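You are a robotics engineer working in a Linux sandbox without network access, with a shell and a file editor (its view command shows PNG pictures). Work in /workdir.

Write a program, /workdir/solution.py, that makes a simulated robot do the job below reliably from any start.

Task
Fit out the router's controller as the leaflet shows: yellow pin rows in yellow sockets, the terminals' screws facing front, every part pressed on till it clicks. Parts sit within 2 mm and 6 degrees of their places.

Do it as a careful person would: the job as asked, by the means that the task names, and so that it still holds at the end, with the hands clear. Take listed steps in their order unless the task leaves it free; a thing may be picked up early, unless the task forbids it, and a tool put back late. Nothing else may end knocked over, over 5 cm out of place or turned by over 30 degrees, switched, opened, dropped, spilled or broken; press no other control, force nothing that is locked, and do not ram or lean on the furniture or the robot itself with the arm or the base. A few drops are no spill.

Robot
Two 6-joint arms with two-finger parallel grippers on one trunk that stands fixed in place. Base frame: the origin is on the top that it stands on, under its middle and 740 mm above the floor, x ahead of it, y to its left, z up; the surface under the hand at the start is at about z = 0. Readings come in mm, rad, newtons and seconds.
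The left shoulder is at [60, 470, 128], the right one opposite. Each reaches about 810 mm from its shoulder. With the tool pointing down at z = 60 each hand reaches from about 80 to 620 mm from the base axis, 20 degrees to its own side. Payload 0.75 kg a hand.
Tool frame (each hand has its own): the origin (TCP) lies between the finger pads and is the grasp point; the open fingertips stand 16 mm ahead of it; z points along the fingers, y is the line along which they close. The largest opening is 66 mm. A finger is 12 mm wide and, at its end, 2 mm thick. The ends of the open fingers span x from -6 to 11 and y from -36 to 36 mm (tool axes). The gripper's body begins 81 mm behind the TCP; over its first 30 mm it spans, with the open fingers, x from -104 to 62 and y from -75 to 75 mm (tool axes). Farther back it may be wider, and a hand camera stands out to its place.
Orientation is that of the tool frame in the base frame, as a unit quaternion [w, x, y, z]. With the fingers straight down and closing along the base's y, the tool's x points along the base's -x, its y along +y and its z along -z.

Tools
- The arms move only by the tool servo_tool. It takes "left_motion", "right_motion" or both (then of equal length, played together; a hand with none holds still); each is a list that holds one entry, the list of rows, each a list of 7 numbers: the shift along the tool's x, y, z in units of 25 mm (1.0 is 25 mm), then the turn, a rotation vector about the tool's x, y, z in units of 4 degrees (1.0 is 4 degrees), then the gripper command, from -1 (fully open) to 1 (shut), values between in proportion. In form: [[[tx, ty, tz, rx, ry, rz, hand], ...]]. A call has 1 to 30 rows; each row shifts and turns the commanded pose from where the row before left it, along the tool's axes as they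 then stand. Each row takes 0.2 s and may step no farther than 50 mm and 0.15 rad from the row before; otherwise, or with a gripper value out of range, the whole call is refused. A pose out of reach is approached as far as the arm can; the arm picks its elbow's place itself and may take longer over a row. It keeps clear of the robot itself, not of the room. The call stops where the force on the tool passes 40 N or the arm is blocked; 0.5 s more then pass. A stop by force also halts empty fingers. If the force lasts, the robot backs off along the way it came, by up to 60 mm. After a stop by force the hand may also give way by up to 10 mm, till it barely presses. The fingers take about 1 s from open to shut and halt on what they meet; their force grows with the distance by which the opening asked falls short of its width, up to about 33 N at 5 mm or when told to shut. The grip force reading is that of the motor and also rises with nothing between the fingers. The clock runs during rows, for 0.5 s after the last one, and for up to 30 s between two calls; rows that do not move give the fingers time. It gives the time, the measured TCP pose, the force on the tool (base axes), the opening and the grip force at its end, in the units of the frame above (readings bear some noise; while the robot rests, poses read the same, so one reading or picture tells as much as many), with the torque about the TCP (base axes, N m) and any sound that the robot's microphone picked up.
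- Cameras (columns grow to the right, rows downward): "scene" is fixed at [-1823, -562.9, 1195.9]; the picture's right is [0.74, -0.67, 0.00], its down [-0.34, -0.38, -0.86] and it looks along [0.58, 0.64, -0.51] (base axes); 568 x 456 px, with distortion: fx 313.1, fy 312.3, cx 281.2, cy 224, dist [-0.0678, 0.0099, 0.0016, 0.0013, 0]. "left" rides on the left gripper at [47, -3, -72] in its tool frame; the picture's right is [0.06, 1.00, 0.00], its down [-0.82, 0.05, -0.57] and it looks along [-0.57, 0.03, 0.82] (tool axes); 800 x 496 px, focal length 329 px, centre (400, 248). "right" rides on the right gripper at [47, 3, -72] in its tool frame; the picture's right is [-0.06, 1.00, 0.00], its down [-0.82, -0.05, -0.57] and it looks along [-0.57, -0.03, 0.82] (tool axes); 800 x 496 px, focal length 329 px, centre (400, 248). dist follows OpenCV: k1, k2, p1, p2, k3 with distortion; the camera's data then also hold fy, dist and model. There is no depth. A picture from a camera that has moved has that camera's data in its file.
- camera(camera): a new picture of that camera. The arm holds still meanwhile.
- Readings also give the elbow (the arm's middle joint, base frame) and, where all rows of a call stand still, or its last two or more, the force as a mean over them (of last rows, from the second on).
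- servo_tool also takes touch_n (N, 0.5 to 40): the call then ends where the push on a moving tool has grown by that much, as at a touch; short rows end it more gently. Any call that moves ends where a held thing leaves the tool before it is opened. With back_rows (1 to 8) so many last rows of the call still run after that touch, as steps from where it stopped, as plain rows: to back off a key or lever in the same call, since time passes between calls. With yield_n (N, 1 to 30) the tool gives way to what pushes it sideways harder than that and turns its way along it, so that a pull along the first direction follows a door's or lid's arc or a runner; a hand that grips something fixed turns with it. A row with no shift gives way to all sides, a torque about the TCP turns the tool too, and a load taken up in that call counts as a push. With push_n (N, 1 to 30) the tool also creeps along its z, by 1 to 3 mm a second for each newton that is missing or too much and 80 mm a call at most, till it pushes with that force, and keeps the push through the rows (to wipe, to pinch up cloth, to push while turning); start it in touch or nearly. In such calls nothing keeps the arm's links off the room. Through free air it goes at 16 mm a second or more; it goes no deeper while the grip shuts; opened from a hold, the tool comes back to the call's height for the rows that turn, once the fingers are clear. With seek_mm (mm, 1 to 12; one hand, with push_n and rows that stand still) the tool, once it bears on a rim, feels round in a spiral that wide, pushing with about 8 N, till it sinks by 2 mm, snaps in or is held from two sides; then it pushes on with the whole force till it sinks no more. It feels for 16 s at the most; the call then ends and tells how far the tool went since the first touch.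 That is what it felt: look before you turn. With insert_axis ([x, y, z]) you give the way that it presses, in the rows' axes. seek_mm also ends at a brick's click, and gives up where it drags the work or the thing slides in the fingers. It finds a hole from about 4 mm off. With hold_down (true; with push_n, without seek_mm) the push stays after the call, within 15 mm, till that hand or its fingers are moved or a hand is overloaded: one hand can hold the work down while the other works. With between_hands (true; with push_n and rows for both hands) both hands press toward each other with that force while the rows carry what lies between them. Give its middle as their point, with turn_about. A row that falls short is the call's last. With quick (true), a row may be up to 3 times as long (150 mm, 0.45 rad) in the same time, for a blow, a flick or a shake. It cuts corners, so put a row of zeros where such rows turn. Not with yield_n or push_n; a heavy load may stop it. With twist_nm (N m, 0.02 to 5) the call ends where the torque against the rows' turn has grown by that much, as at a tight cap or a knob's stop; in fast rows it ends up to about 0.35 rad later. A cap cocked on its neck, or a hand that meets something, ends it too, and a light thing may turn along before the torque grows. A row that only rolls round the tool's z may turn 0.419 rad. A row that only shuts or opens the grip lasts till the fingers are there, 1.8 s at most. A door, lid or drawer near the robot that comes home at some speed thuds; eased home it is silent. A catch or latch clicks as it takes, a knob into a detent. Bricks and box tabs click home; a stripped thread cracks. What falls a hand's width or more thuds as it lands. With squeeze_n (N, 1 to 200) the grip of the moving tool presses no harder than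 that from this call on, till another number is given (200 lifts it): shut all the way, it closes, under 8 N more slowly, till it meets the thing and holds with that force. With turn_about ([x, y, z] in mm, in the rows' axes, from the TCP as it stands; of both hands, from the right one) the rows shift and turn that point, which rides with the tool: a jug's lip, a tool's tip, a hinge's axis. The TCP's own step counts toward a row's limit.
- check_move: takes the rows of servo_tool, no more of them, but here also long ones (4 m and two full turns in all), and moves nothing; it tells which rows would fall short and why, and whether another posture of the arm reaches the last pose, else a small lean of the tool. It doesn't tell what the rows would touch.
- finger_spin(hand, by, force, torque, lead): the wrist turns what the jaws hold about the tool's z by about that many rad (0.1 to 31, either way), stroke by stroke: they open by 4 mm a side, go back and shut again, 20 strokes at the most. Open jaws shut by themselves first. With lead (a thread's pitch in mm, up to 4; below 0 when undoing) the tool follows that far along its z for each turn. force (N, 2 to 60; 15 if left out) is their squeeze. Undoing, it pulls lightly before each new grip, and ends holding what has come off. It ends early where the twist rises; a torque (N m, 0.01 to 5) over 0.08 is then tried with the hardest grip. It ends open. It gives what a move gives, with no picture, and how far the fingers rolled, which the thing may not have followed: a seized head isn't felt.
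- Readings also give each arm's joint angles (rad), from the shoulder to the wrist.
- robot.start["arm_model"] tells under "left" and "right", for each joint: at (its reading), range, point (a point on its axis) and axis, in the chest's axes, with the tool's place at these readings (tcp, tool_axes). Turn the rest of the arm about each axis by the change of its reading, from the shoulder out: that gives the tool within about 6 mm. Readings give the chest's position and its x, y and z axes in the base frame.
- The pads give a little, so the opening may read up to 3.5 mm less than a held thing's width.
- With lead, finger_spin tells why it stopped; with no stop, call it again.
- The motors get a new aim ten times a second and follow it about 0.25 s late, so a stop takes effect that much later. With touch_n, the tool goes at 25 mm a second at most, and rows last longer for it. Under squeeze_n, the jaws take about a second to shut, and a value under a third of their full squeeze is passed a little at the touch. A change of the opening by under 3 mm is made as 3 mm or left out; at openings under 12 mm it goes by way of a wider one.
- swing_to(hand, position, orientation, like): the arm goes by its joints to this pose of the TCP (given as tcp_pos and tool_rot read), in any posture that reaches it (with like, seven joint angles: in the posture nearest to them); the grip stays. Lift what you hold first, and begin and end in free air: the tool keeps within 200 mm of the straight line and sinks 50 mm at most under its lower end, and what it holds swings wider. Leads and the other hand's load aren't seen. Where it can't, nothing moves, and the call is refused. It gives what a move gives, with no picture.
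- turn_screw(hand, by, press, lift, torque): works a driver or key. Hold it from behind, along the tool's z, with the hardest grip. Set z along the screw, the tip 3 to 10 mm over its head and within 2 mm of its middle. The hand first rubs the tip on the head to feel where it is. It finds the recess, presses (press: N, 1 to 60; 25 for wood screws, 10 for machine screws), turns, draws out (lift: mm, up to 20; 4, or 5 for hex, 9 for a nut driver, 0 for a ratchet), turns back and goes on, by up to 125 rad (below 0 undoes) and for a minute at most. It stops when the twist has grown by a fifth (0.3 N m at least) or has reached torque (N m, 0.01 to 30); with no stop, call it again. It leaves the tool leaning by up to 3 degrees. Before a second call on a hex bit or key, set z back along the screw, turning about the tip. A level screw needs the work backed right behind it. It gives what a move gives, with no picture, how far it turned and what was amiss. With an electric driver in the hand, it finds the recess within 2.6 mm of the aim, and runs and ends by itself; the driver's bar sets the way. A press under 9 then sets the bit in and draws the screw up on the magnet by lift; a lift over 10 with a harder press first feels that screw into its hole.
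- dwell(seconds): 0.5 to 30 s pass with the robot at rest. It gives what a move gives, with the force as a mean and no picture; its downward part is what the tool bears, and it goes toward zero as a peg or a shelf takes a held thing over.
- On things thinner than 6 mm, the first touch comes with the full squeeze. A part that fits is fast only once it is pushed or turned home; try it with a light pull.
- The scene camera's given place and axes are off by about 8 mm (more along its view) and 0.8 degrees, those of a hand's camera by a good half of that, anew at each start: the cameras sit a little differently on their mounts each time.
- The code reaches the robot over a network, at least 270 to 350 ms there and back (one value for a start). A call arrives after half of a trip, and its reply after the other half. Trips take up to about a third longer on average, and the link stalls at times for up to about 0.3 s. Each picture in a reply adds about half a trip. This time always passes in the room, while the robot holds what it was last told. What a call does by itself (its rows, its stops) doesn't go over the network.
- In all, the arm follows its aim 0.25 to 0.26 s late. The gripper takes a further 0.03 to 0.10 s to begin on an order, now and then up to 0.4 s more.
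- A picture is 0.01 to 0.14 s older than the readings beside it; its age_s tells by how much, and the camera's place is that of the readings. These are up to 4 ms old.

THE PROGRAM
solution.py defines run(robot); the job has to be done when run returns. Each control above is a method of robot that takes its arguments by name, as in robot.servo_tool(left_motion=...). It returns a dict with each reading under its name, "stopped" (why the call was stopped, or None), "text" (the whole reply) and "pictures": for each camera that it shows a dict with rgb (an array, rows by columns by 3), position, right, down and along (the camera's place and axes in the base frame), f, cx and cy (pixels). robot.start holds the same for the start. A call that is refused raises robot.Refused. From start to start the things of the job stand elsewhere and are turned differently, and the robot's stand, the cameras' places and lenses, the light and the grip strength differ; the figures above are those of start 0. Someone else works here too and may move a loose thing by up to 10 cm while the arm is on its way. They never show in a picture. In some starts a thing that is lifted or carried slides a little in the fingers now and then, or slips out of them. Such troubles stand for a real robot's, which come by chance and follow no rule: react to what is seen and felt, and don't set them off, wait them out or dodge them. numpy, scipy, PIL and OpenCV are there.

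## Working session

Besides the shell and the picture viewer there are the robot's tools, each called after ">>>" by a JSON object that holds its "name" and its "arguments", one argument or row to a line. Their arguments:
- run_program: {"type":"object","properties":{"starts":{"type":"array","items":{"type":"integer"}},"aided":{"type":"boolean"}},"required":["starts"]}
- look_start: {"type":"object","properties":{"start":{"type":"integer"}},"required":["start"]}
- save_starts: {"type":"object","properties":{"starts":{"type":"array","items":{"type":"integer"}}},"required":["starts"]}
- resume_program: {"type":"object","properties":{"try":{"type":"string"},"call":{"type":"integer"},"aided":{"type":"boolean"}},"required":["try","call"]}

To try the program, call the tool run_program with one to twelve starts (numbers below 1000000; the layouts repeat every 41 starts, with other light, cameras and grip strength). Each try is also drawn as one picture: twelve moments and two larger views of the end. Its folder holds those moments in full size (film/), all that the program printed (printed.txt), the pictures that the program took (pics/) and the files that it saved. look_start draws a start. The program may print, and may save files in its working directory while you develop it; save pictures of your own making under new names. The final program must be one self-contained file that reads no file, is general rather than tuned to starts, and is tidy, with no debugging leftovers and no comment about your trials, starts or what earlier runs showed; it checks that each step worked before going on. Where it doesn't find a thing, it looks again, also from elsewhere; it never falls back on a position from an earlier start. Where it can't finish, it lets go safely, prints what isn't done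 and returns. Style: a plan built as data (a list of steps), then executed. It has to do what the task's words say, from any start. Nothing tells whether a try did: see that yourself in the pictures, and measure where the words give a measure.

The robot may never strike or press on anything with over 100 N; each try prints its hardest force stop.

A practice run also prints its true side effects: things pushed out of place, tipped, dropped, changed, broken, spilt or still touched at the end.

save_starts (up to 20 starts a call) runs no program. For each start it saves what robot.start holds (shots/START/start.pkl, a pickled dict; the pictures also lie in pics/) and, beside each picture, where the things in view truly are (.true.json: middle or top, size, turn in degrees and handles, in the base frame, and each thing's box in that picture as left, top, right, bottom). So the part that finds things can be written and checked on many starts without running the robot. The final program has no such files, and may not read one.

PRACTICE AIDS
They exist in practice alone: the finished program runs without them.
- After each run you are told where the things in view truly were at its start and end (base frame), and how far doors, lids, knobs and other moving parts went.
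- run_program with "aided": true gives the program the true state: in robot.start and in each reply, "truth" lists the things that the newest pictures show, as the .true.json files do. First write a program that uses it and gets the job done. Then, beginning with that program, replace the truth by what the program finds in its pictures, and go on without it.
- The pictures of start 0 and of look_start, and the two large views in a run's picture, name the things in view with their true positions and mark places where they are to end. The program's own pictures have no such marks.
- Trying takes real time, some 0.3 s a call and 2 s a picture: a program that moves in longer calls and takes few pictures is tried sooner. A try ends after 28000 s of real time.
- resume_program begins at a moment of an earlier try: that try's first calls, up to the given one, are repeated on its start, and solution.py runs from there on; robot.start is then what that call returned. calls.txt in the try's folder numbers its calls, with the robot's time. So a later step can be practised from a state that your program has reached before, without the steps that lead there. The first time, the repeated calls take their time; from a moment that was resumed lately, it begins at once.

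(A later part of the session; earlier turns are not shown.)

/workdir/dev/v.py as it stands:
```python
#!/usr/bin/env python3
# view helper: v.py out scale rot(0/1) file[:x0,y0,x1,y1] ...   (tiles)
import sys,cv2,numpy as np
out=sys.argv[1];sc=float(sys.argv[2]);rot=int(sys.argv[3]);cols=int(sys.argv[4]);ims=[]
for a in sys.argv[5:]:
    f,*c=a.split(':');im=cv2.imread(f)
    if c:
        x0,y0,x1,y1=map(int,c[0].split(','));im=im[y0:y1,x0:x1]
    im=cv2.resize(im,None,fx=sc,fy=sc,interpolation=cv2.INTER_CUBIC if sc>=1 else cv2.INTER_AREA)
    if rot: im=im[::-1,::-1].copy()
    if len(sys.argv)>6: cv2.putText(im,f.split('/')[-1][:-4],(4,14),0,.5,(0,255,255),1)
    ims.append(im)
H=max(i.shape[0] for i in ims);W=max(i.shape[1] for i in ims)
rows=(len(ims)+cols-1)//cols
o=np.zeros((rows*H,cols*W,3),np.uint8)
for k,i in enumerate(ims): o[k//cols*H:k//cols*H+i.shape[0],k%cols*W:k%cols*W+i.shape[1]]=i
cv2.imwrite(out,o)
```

View /tmp/v/a.png

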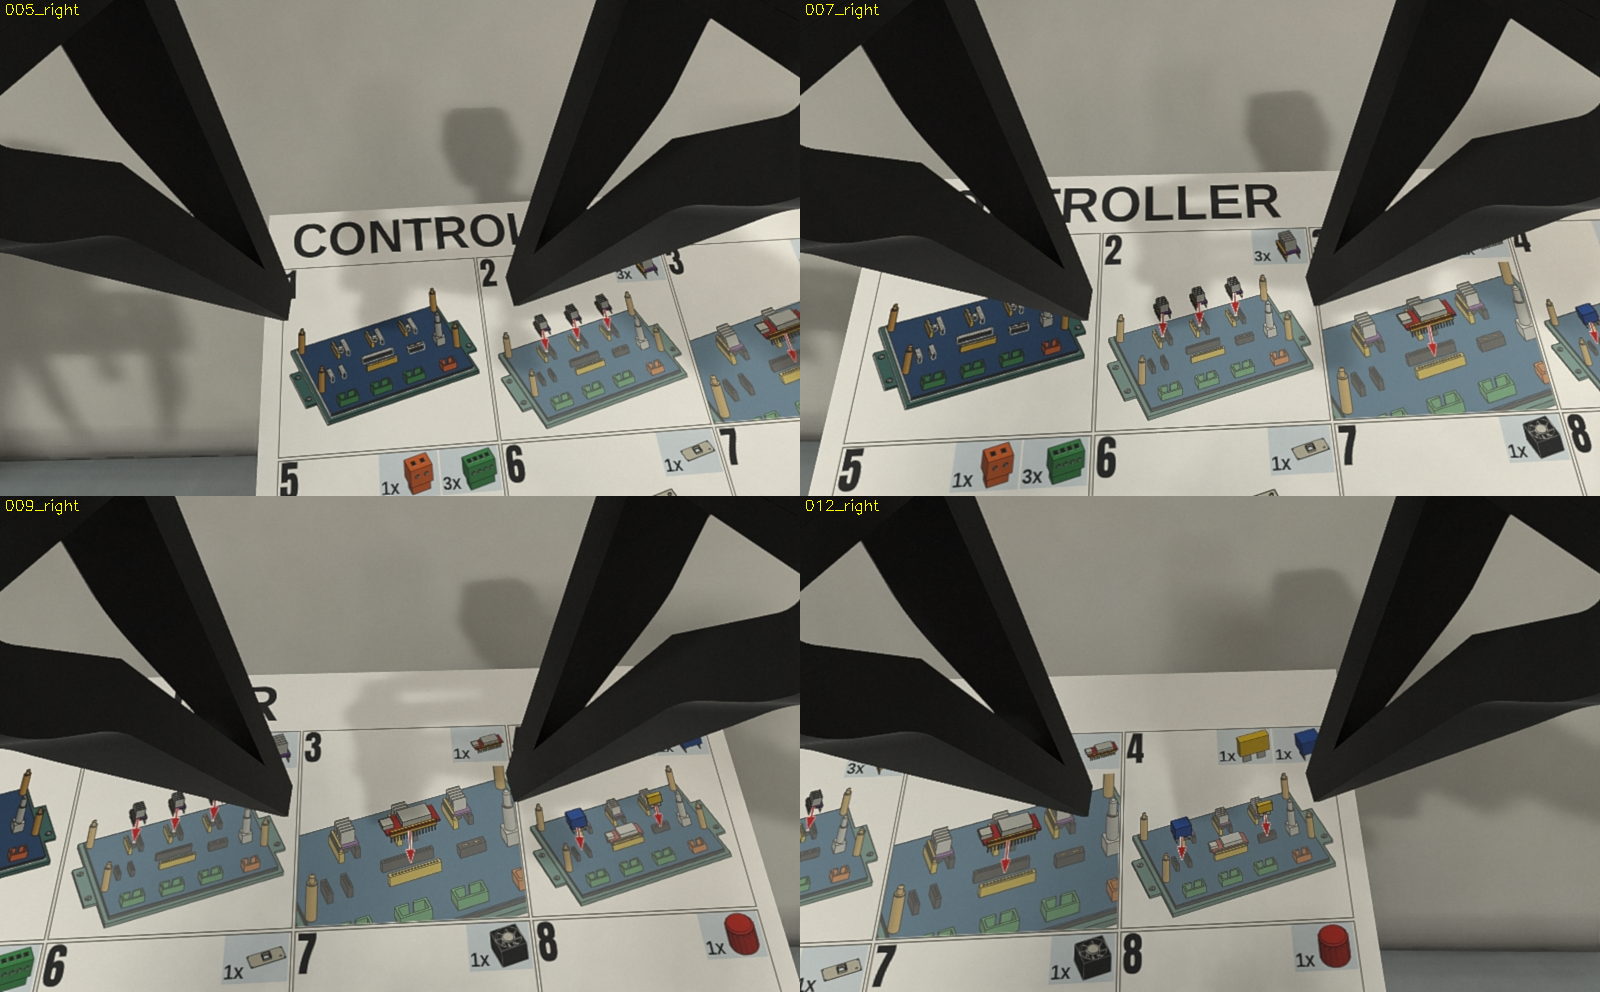

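View /tmp/v/c.png

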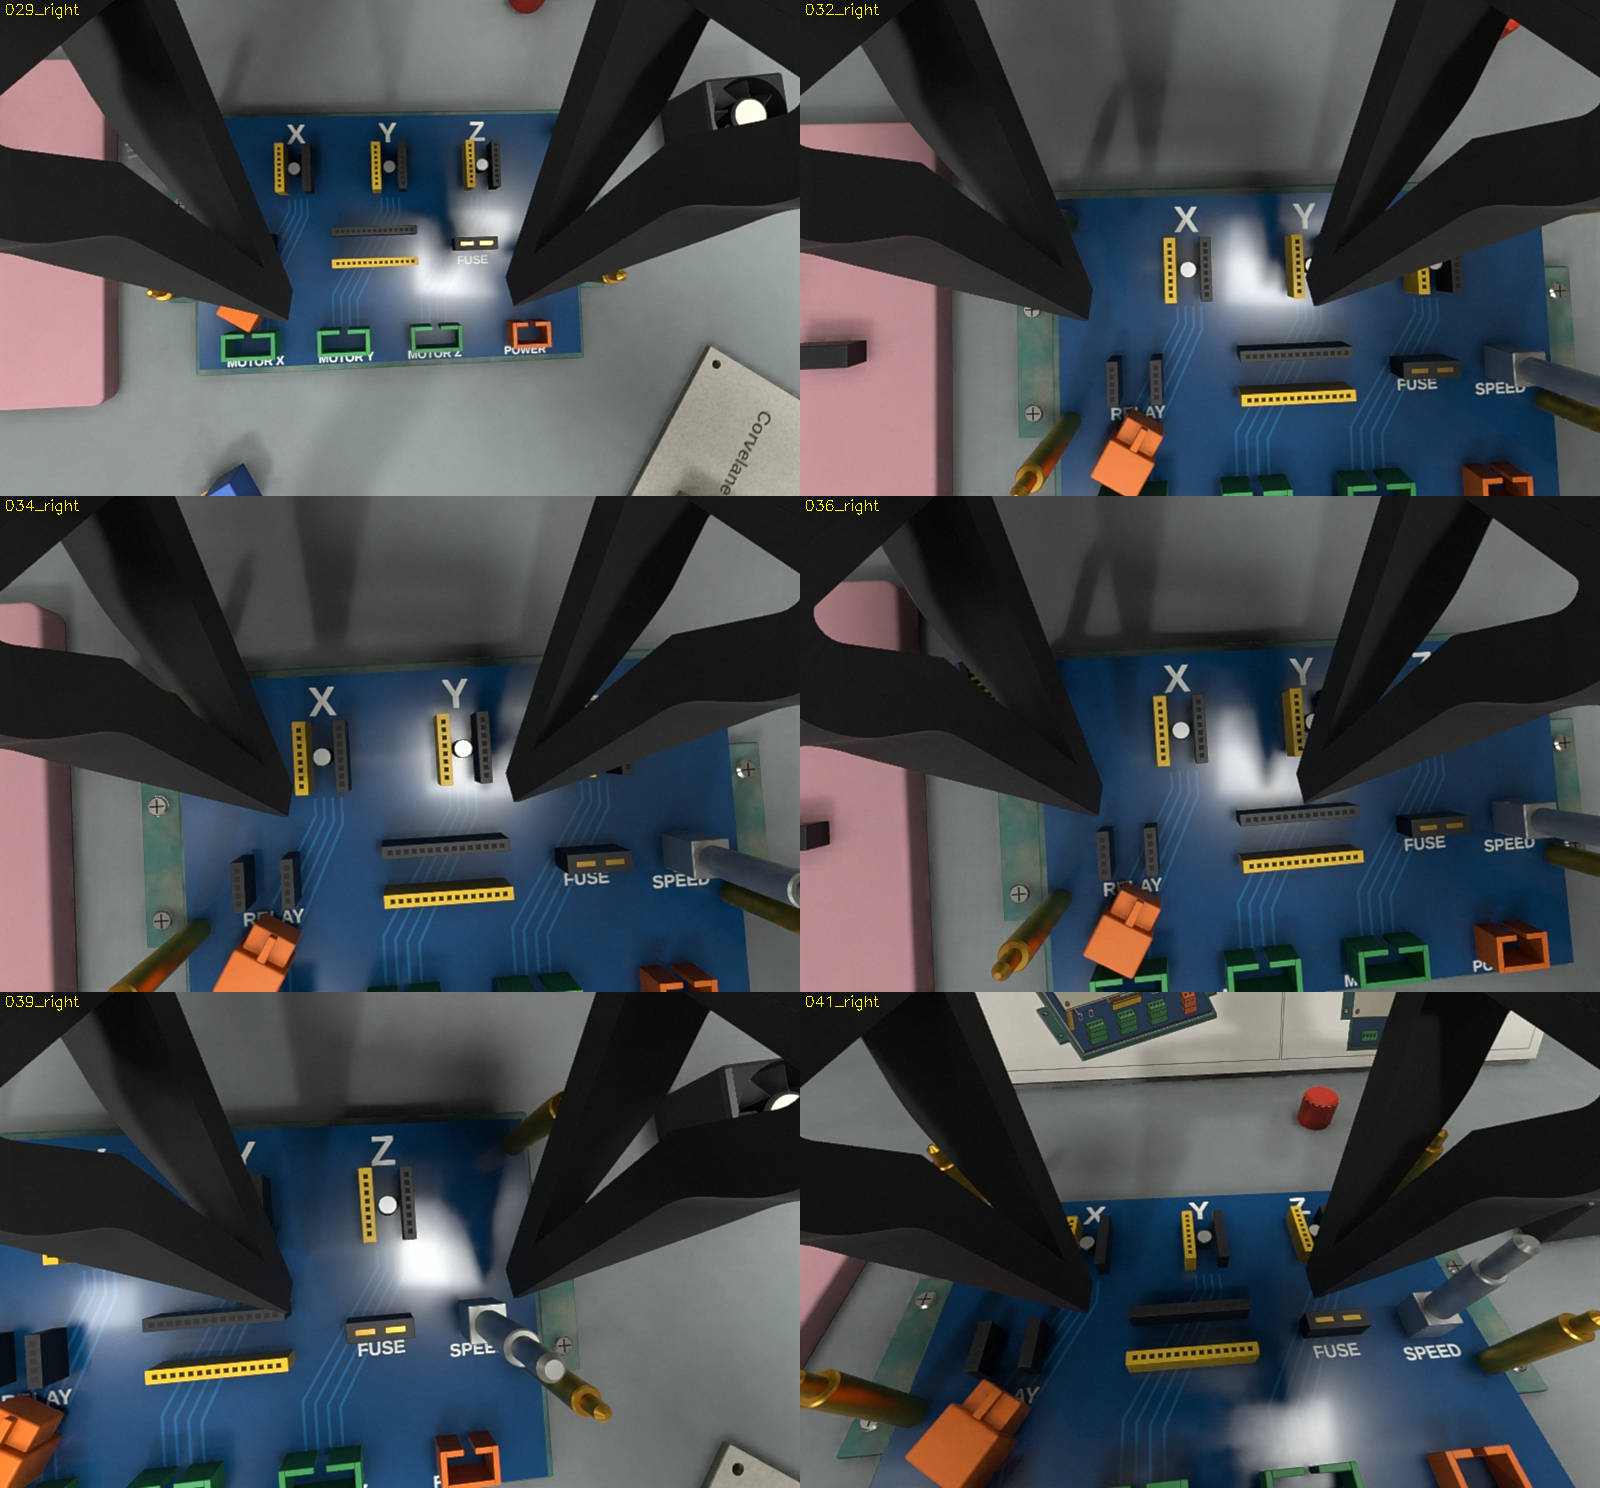

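View /tmp/v/b.png

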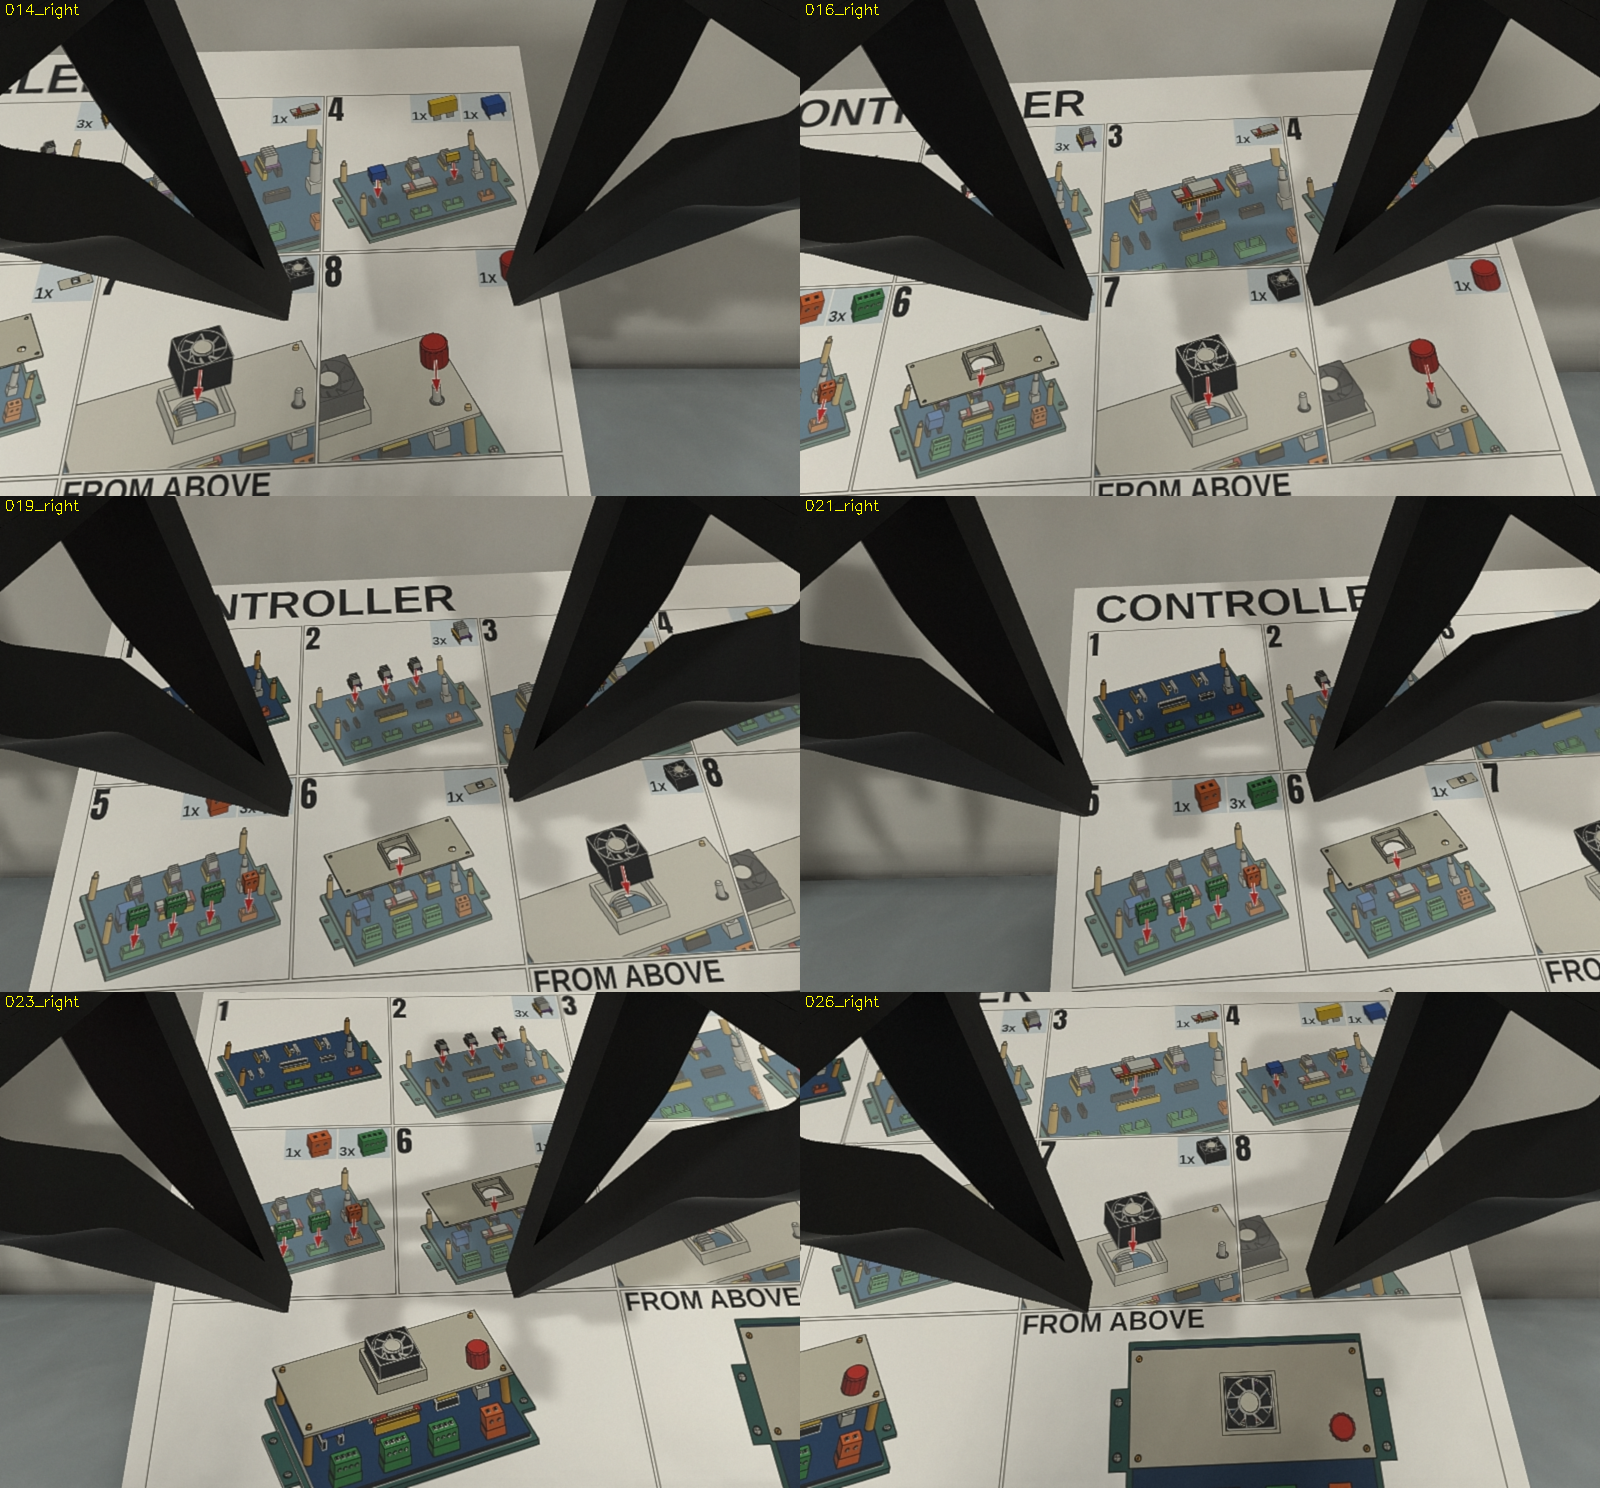

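View /tmp/v/d.png

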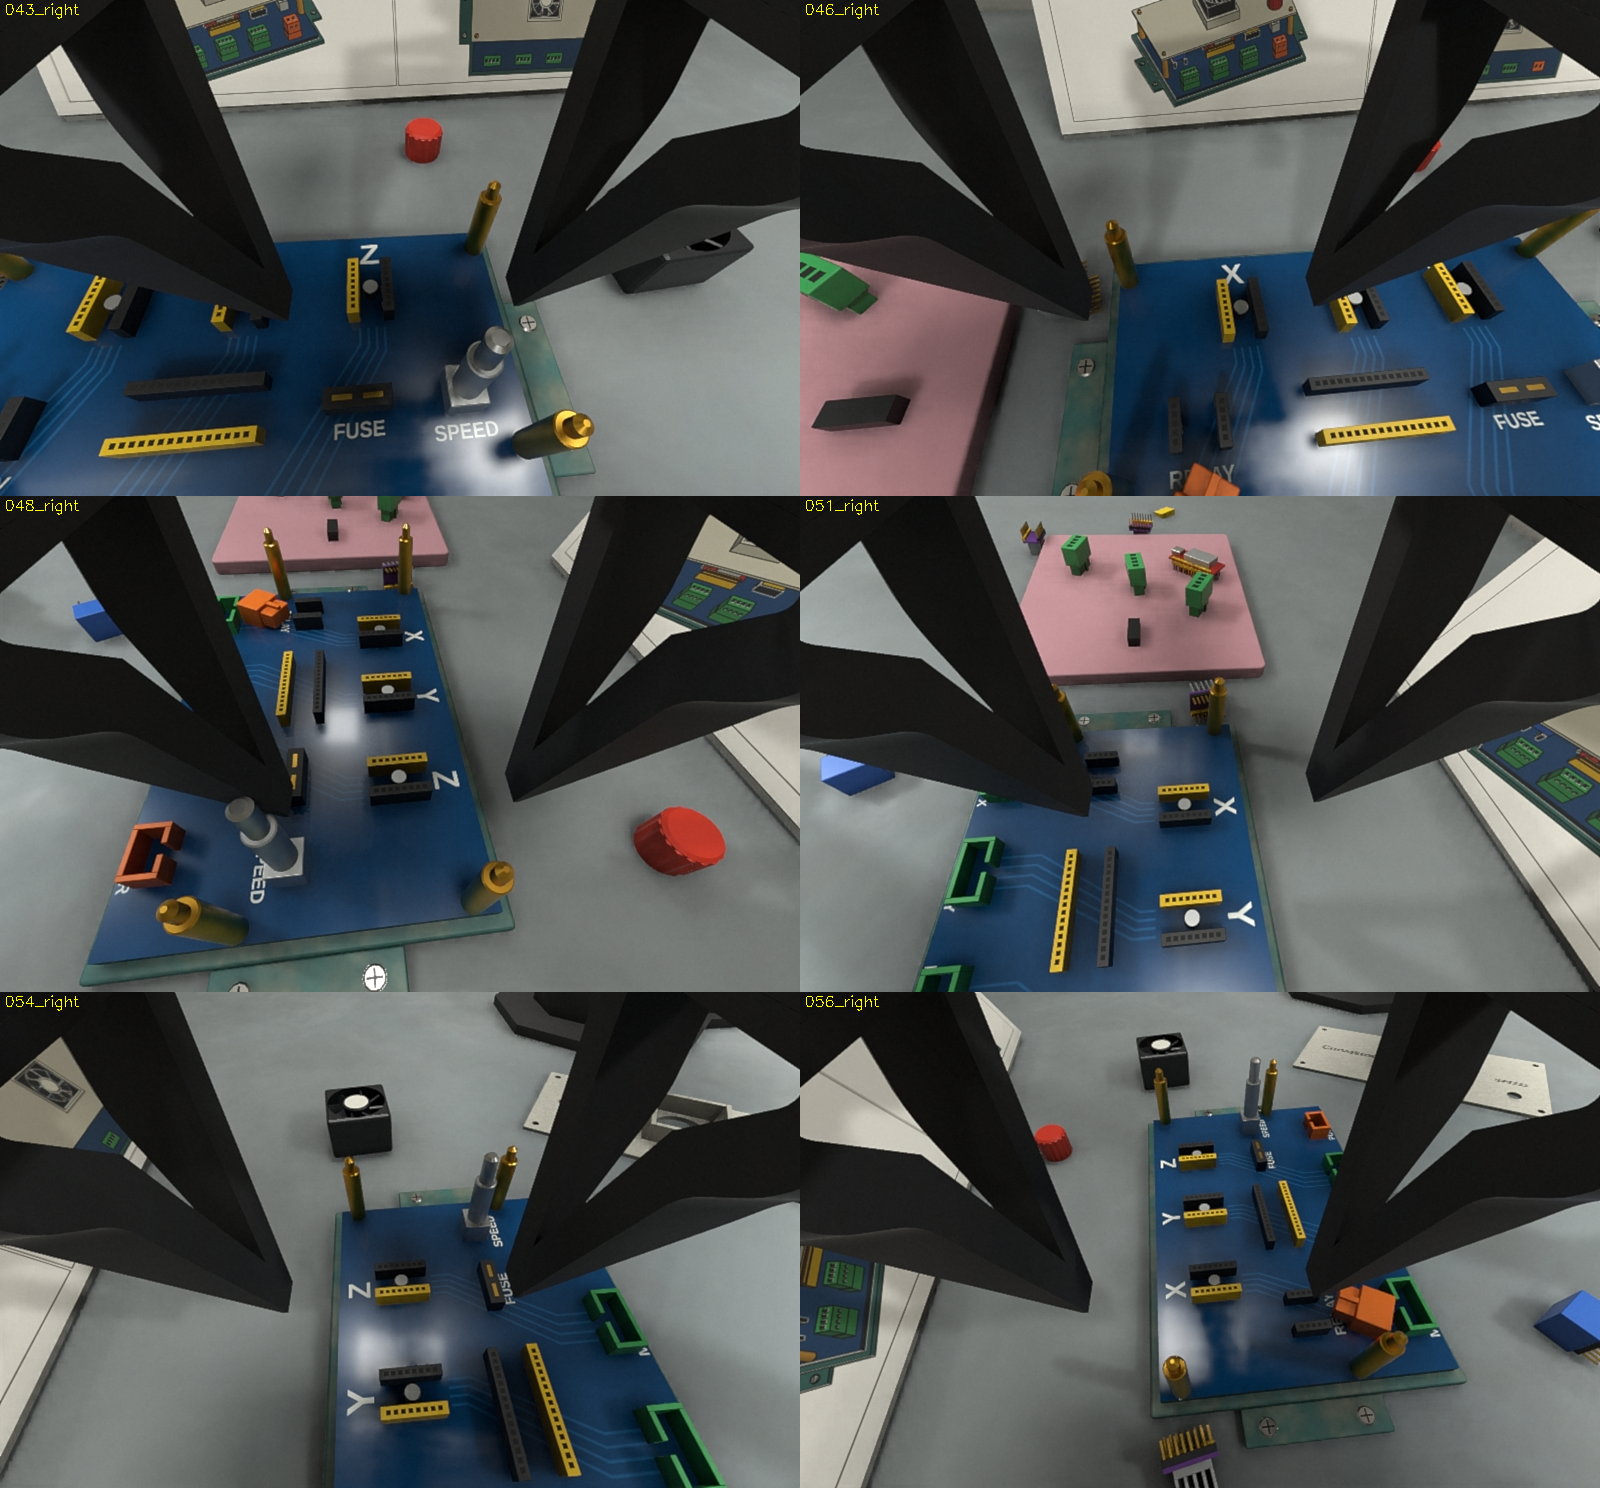

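```bash
cd /workdir; python3 -c "
import pickle,numpy as np
np.set_printoptions(precision=3,suppress=True,linewidth=200)
from scipy.spatial.transform import Rotation as Rot
for i in range(20):
    s=pickle.load(open(f'shots/{i}/start.pkl','rb'))
    out=[i,s['chest position'],np.round(s['chest axes'][0],3),s['left_tcp_pos'],s['right_tcp_pos'],s['pictures']['left']['f'],s['pictures']['right']['f'],s['pictures']['left']['cx'],s['pictures']['left']['cy'],'dist' in s['pictures']['left']]
    for side in ('left','right'):
        q=s[side+'_tool_rot'];R=Rot.from_quat([*q[1:],q[0]]).as_matrix();p=s['pictures'][side]
        out+=[np.round(R.T@(p['position']-s[side+'_tcp_pos']),1),R.T@p['along']]
    print(*out)
"
python3 dev/v.py /tmp/v/a.png 0.5 1 4 $(for i in $(seq 0 19); do echo shots/$i/pics/000_left.png; done); python3 dev/v.py /tmp/v/b.png 0.7 0 4 $(for i in $(seq 0 19); do echo shots/$i/pics/000_scene.png; done)
```

```text
0 [-0.0, -0.0, 128.0] [1. 0. 0.] [344.7, 487.6, 270.9] [396.1, -469.7, 204.9] 329.2 329.2 400.0 248.0 False [ 47.2  -2.6 -71.6] [-0.573  0.035  0.819] [ 47.4   3.1 -71.8] [-0.574 -0.034  0.818]
1 [-0.0, -0.0, 128.0] [ 1. -0.  0.] [360.4, 213.0, 234.5] [340.9, -96.6, 233.7] 329.2 329.2 400.0 248.0 False [ 47.2  -3.  -71.2] [-0.575  0.035  0.818] [ 47.2   2.5 -72. ] [-0.573 -0.034  0.819]
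2 [0.2, 0.1, 127.9] [ 1. -0.  0.] [323.4, 145.3, 271.2] [299.5, -189.3, 261.6] 329.2 329.2 400.0 248.0 False [ 46.9  -2.8 -71.7] [-0.573  0.037  0.819] [ 47.1   2.8 -71.8] [-0.573 -0.036  0.819]
3 [-0.1, -0.2, 127.9] [ 1. -0.  0.] [384.3, 334.6, 269.8] [289.1, -22.1, 233.4] 329.2 329.2 400.0 248.0 False [ 47.6  -3.1 -71.5] [-0.574  0.035  0.818] [ 47.8   2.8 -72. ] [-0.576 -0.034  0.817]
4 [-0.2, -0.0, 128.1] [1. 0. 0.] [272.9, 226.7, 332.3] [289.7, -17.1, 232.7] 329.2 329.2 400.0 248.0 False [ 47.2  -2.7 -71.4] [-0.573  0.033  0.819] [ 47.2   2.9 -72. ] [-0.573 -0.036  0.819]
5 [0.1, -0.1, 128.0] [ 1. -0.  0.] [352.2, 40.2, 232.8] [302.4, -185.1, 302.3] 329.2 329.2 400.0 248.0 False [ 47.4  -2.6 -71.1] [-0.575  0.034  0.817] [ 47.1   3.4 -71.8] [-0.575 -0.036  0.817]
6 [0.1, 0.1, 127.9] [1. 0. 0.] [332.3, 351.8, 295.5] [396.0, -470.2, 204.9] 329.2 329.2 400.0 248.0 False [ 48.   -2.9 -71.6] [-0.575  0.033  0.818] [ 47.5   3.  -72. ] [-0.574 -0.035  0.818]
7 [0.2, -0.2, 128.1] [1. 0. 0.] [269.2, 320.9, 364.6] [396.0, -470.2, 204.7] 329.2 329.2 400.0 248.0 False [ 47.5  -3.3 -71.3] [-0.575  0.034  0.818] [ 47.6   2.8 -71.7] [-0.573 -0.036  0.818]
8 [-0.2, 0.1, 127.9] [ 1. -0.  0.] [330.8, 256.5, 285.6] [347.3, -71.4, 232.5] 329.2 329.2 400.0 248.0 False [ 47.6  -3.5 -71.1] [-0.573  0.036  0.819] [ 47.5   2.7 -72.2] [-0.572 -0.034  0.819]
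9 [0.0, 0.1, 128.1] [1. 0. 0.] [277.8, 220.5, 295.0] [288.8, -18.9, 233.5] 329.2 329.2 400.0 248.0 False [ 47.8  -2.6 -71.7] [-0.574  0.035  0.818] [ 47.7   3.  -71.6] [-0.574 -0.034  0.819]
10 [0.1, 0.1, 128.0] [ 1. -0.  0.] [296.0, 195.1, 269.9] [330.9, -125.7, 234.0] 329.2 329.2 400.0 248.0 False [ 47.9  -3.  -71.2] [-0.574  0.034  0.818] [ 47.9   3.  -72.3] [-0.573 -0.035  0.819]
11 [-0.1, -0.2, 128.1] [ 1. -0.  0.] [335.9, 249.3, 235.6] [334.2, -116.3, 234.0] 329.2 329.2 400.0 248.0 False [ 47.3  -2.9 -71.5] [-0.575  0.035  0.818] [ 47.    2.7 -71.7] [-0.573 -0.035  0.819]
12 [0.1, -0.1, 127.9] [ 1. -0.  0.] [326.0, 139.4, 234.4] [274.6, -93.4, 275.1] 329.2 329.2 400.0 248.0 False [ 46.8  -2.8 -71.3] [-0.572  0.034  0.819] [ 47.1   2.6 -71.8] [-0.574 -0.035  0.818]
13 [-0.0, -0.2, 128.1] [ 1. -0.  0.] [317.3, 273.3, 275.8] [347.8, -67.4, 233.1] 329.2 329.2 400.0 248.0 False [ 48.   -2.9 -71.4] [-0.574  0.035  0.818] [ 47.9   2.8 -72. ] [-0.574 -0.034  0.818]
14 [-0.1, -0.1, 128.1] [ 1. -0.  0.] [308.1, 174.6, 235.0] [333.6, -118.6, 234.0] 329.2 329.2 400.0 248.0 False [ 46.8  -3.2 -71.4] [-0.573  0.034  0.819] [ 47.2   2.4 -72. ] [-0.573 -0.037  0.818]
15 [-0.1, -0.1, 128.0] [ 1. -0.  0.] [286.2, 209.1, 283.7] [289.5, -15.7, 232.8] 329.2 329.2 400.0 248.0 False [ 46.9  -3.2 -71.5] [-0.574  0.033  0.818] [ 47.6   2.5 -71.9] [-0.576 -0.036  0.817]
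16 [0.1, -0.1, 128.1] [ 1. -0.  0.] [302.3, 185.4, 288.5] [280.8, -73.6, 263.4] 329.2 329.2 400.0 248.0 False [ 47.   -2.8 -71.2] [-0.575  0.033  0.818] [ 47.4   2.7 -72. ] [-0.576 -0.036  0.817]
17 [-0.1, 0.0, 128.1] [ 1. -0.  0.] [355.0, 220.1, 235.0] [339.5, -101.2, 234.0] 329.2 329.2 400.0 248.0 False [ 47.4  -3.  -71.5] [-0.575  0.037  0.817] [ 47.6   2.5 -71.9] [-0.575 -0.032  0.818]
18 [0.0, 0.1, 127.9] [ 1. -0.  0.] [350.3, 229.1, 235.0] [332.0, -123.5, 233.7] 329.2 329.2 400.0 248.0 False [ 46.8  -2.9 -70.8] [-0.573  0.036  0.819] [ 47.3   2.7 -71.9] [-0.573 -0.035  0.819]
19 [-0.1, -0.0, 127.9] [ 1. -0.  0.] [333.8, 117.5, 233.8] [330.8, -127.2, 234.6] 329.2 329.2 400.0 248.0 False [ 47.3  -3.  -71.2] [-0.573  0.033  0.819] [ 47.4   2.8 -71.8] [-0.574 -0.038  0.818]
```

View /tmp/v/a.png

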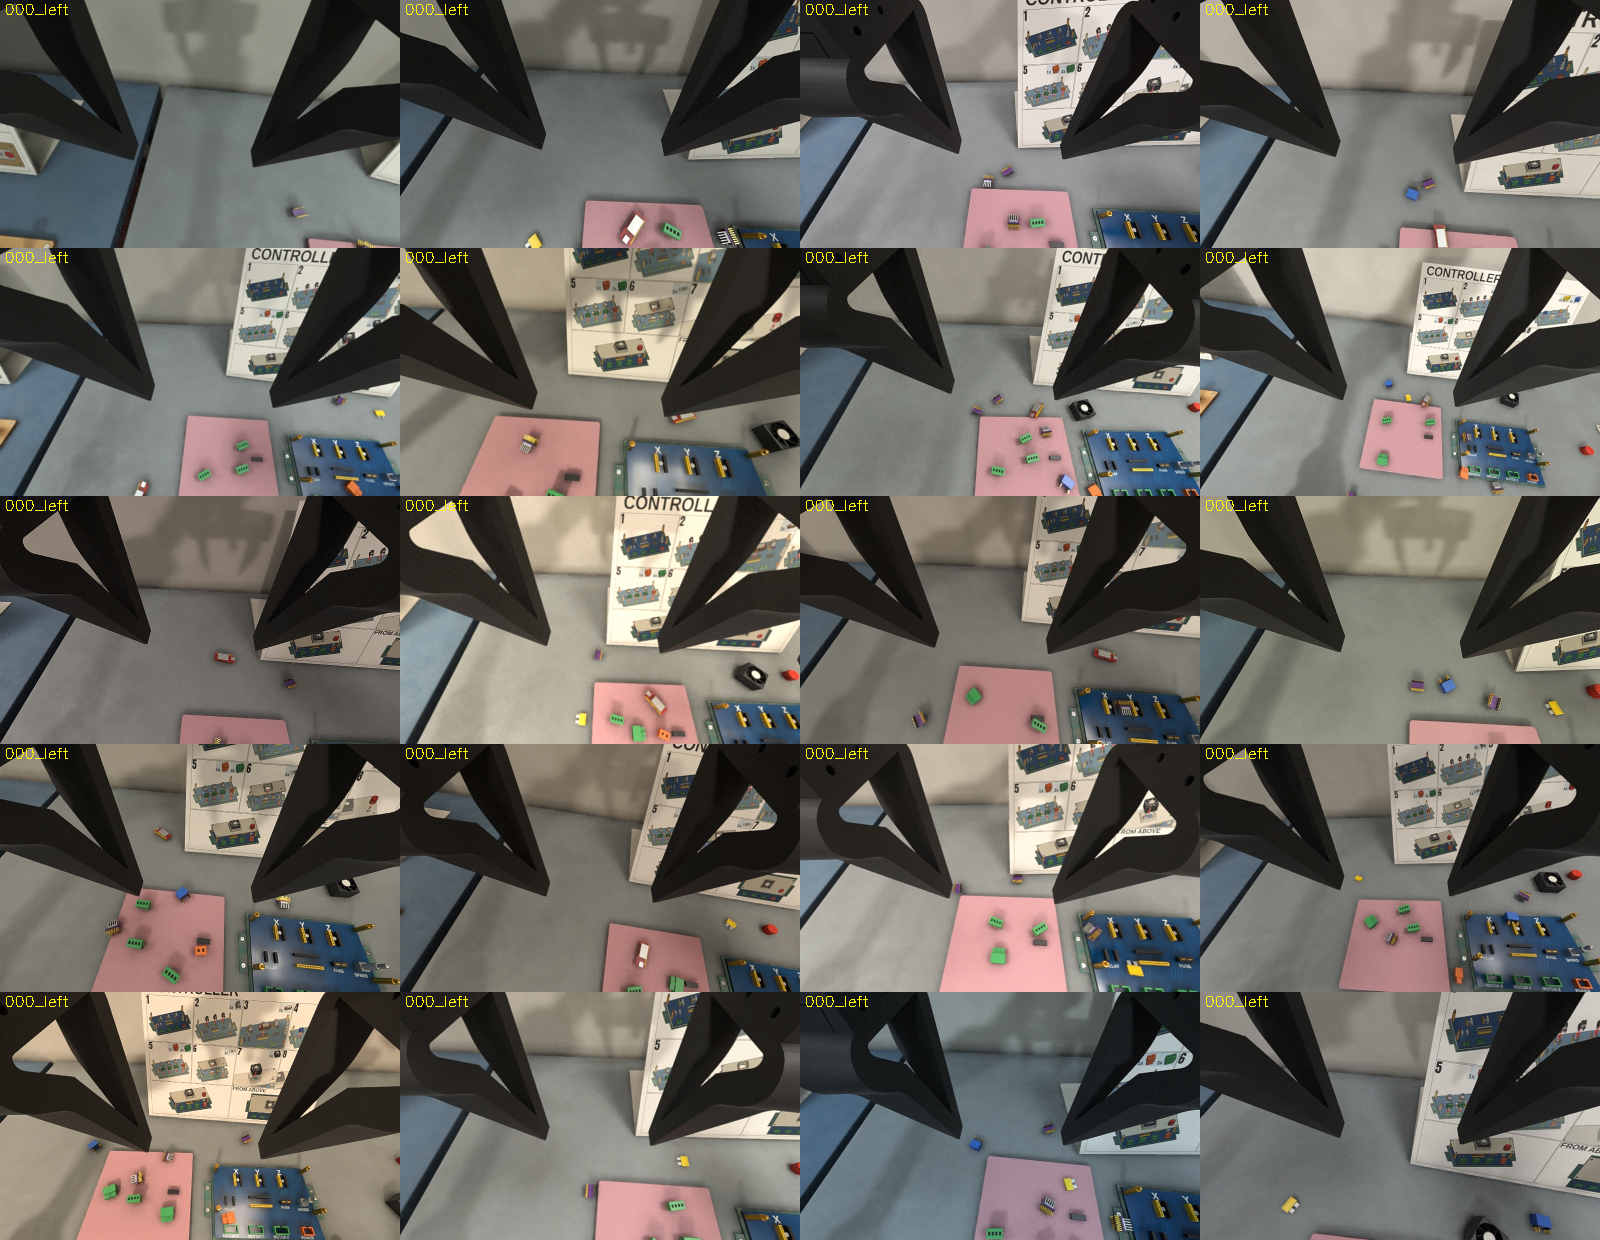

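View /tmp/v/b.png

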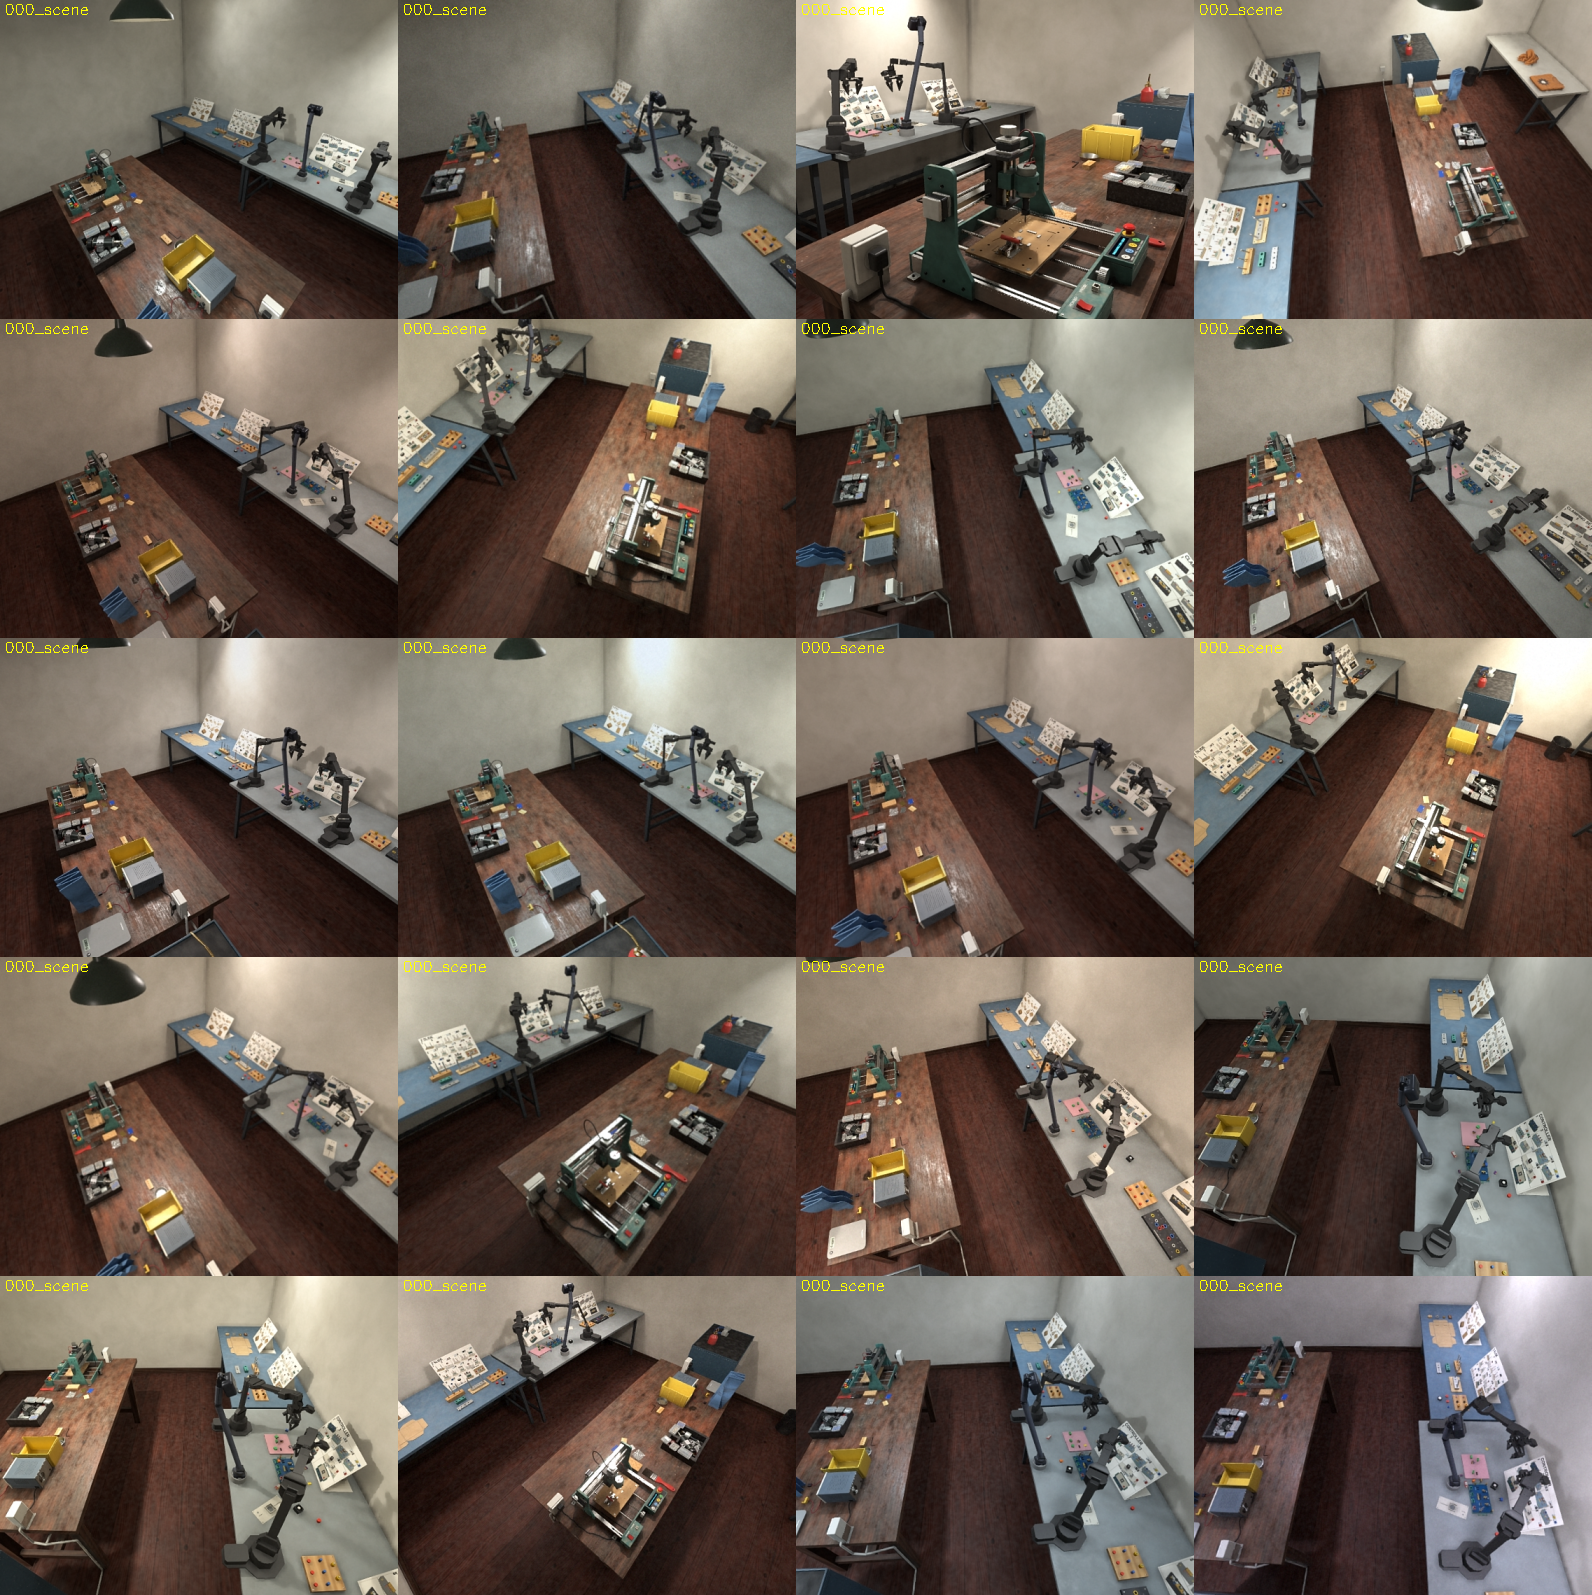

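```bash
cd /workdir; cat > dev/base0.py <<'EOF'
import numpy as np, time, pickle
from scipy.spatial.transform import Rotation as Rot
def qR(q): return Rot.from_quat([q[1],q[2],q[3],q[0]]).as_matrix()
def Rq(R):
    q=Rot.from_matrix(R).as_quat(); return [float(q[3]),float(q[0]),float(q[1]),float(q[2])]
def rz(a): return Rot.from_euler('z',a,degrees=True).as_matrix()
def ry(a): return Rot.from_euler('y',a,degrees=True).as_matrix()
def rx(a): return Rot.from_euler('x',a,degrees=True).as_matrix()
DOWN=np.diag([-1.,1,-1])
LOG=[]
def strip(o): return {k:v for k,v in o.items() if k not in('pictures',)}
class Arm:
    def __init__(s,robot,side):
        s.r=robot; s.side=side; s.last=robot.start
        s.p=np.array(robot.start[side+'_tcp_pos'],float); s.R=qR(robot.start[side+'_tool_rot']); s.g=-1
    def rows(s,p,R,g=None,step=45,ang=0.14):
        g=s.g if g is None else g
        p=np.array(p,float); rv=Rot.from_matrix(s.R.T@R).as_rotvec()
        n=int(max(1,np.ceil(np.linalg.norm(p-s.p)/step),np.ceil(np.linalg.norm(rv)/ang)))
        rows=[];Rc=s.R.copy();d=(p-s.p)/n
        for i in range(n):
            rows.append([*(Rc.T@d/25),*(rv/n/np.radians(4)),g]); Rc=Rc@Rot.from_rotvec(rv/n).as_matrix()
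        return [[float(x) for x in r] for r in rows]
    def go(s,p,R,g=None,wait=0,step=45,**k):
        rows=s.rows(p,R,g,step); rows+=[[0.]*6+[rows[-1][6]]]*wait
        while rows:
            t=time.time()
            o=s.r.servo_tool(**{s.side+'_motion':[rows[:30]]},**k); rows=rows[30:]
            if o['stopped']: break
        s.p=np.array(p,float);s.R=R
        if g is not None: s.g=g
        s.last=o
        mp=np.array(o[s.side+'_tcp_pos']);mR=qR(o[s.side+'_tool_rot'])
        LOG.append(dict(kind='move',side=s.side,p=s.p,R=s.R,o=strip(o)))
        print(s.side,'t',o['time'],'cmd',np.round(s.p,1),'err',np.round(mp-s.p,1),np.round(np.degrees(Rot.from_matrix(mR@R.T).as_rotvec()),2),'F',o[s.side+'_force'],o['stopped'],round(time.time()-t,2))
        if o['stopped'] and 'measured' in o['stopped']: s.p,s.R=mp,mR
        return o
    def pic(s,tag=''):
        t=time.time();o=s.r.camera(camera=s.side)
        LOG.append(dict(kind='pic',side=s.side,tag=tag,pic=o['pictures'][s.side],last=strip(s.last),truth=o.get('truth'),p=s.p,R=s.R))
        print('pic',len(LOG)-1,tag,round(time.time()-t,2))
def save(): pickle.dump(LOG,open('log.pkl','wb'))
CAMP=np.array([47,0,-72.])
def aim(arm,target,yaw,tilt,dist,roll=0,back=25,**k):
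    "put target on a ray `back` degrees from the tool's z, at dist from the camera"
    R=rz(yaw)@ry(-tilt)@rx(roll)@DOWN
    d=R@np.array([-np.sin(np.radians(back)),0,np.cos(np.radians(back))])
    p=np.array(target,float)-d*dist-R@CAMP
    return arm.go(p,R,**k)
EOF
cat dev/base0.py > solution.py; cat >> solution.py <<'EOF'
def run(robot):
    LOG.append(dict(kind='start',o=strip(robot.start)))
    L=Arm(robot,'left');R=Arm(robot,'right')
    rng=np.random.default_rng(0)
    B=np.array([275,-98,15.])
    try:
      for A,O,sg in ((R,L,-1),(L,R,1)):
        O.go([300,-sg*400,280],DOWN)
        for i,(yaw,tilt,roll,dist) in enumerate([(0,0,0,220),(0,-30,0,200),(0,15,0,190),(30,0,15,190),(60,-20,0,200),(90,0,0,190),(120,-15,-15,200),(80,15,10,210),(40,-30,-15,180),(0,-15,-20,190),(-30,0,0,190),(-60,-25,10,200),(-90,0,0,200),(-120,-10,10,200),(-80,10,-10,260),(-20,-20,20,280),(0,0,0,220),(0,-30,0,170)]):
            aim(A,B+np.array([*rng.uniform(-15,15,2),0]),yaw,tilt,dist,roll,back=18,wait=2); A.pic('board')
        A.go([300,sg*200,280],DOWN)
      # grippers seen by the other hand
      R.go([300,-250,250],DOWN);L.go([300,250,250],DOWN)
      RL=rz(-90)@ry(-55)@DOWN
      L.go([300,110,230],RL)
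      for yaw,g in ((0,-1),(-30,-1),(-60,-1),(-90,-1),(-90,0),(-90,1),(-45,1),(0,1),(45,0),(90,0)):
        R.go([300,-90,200],rz(yaw)@DOWN,g,wait=5); L.pic('hand'); R.pic('own')
    finally: save()
EOF
```

```text
(no output)
```

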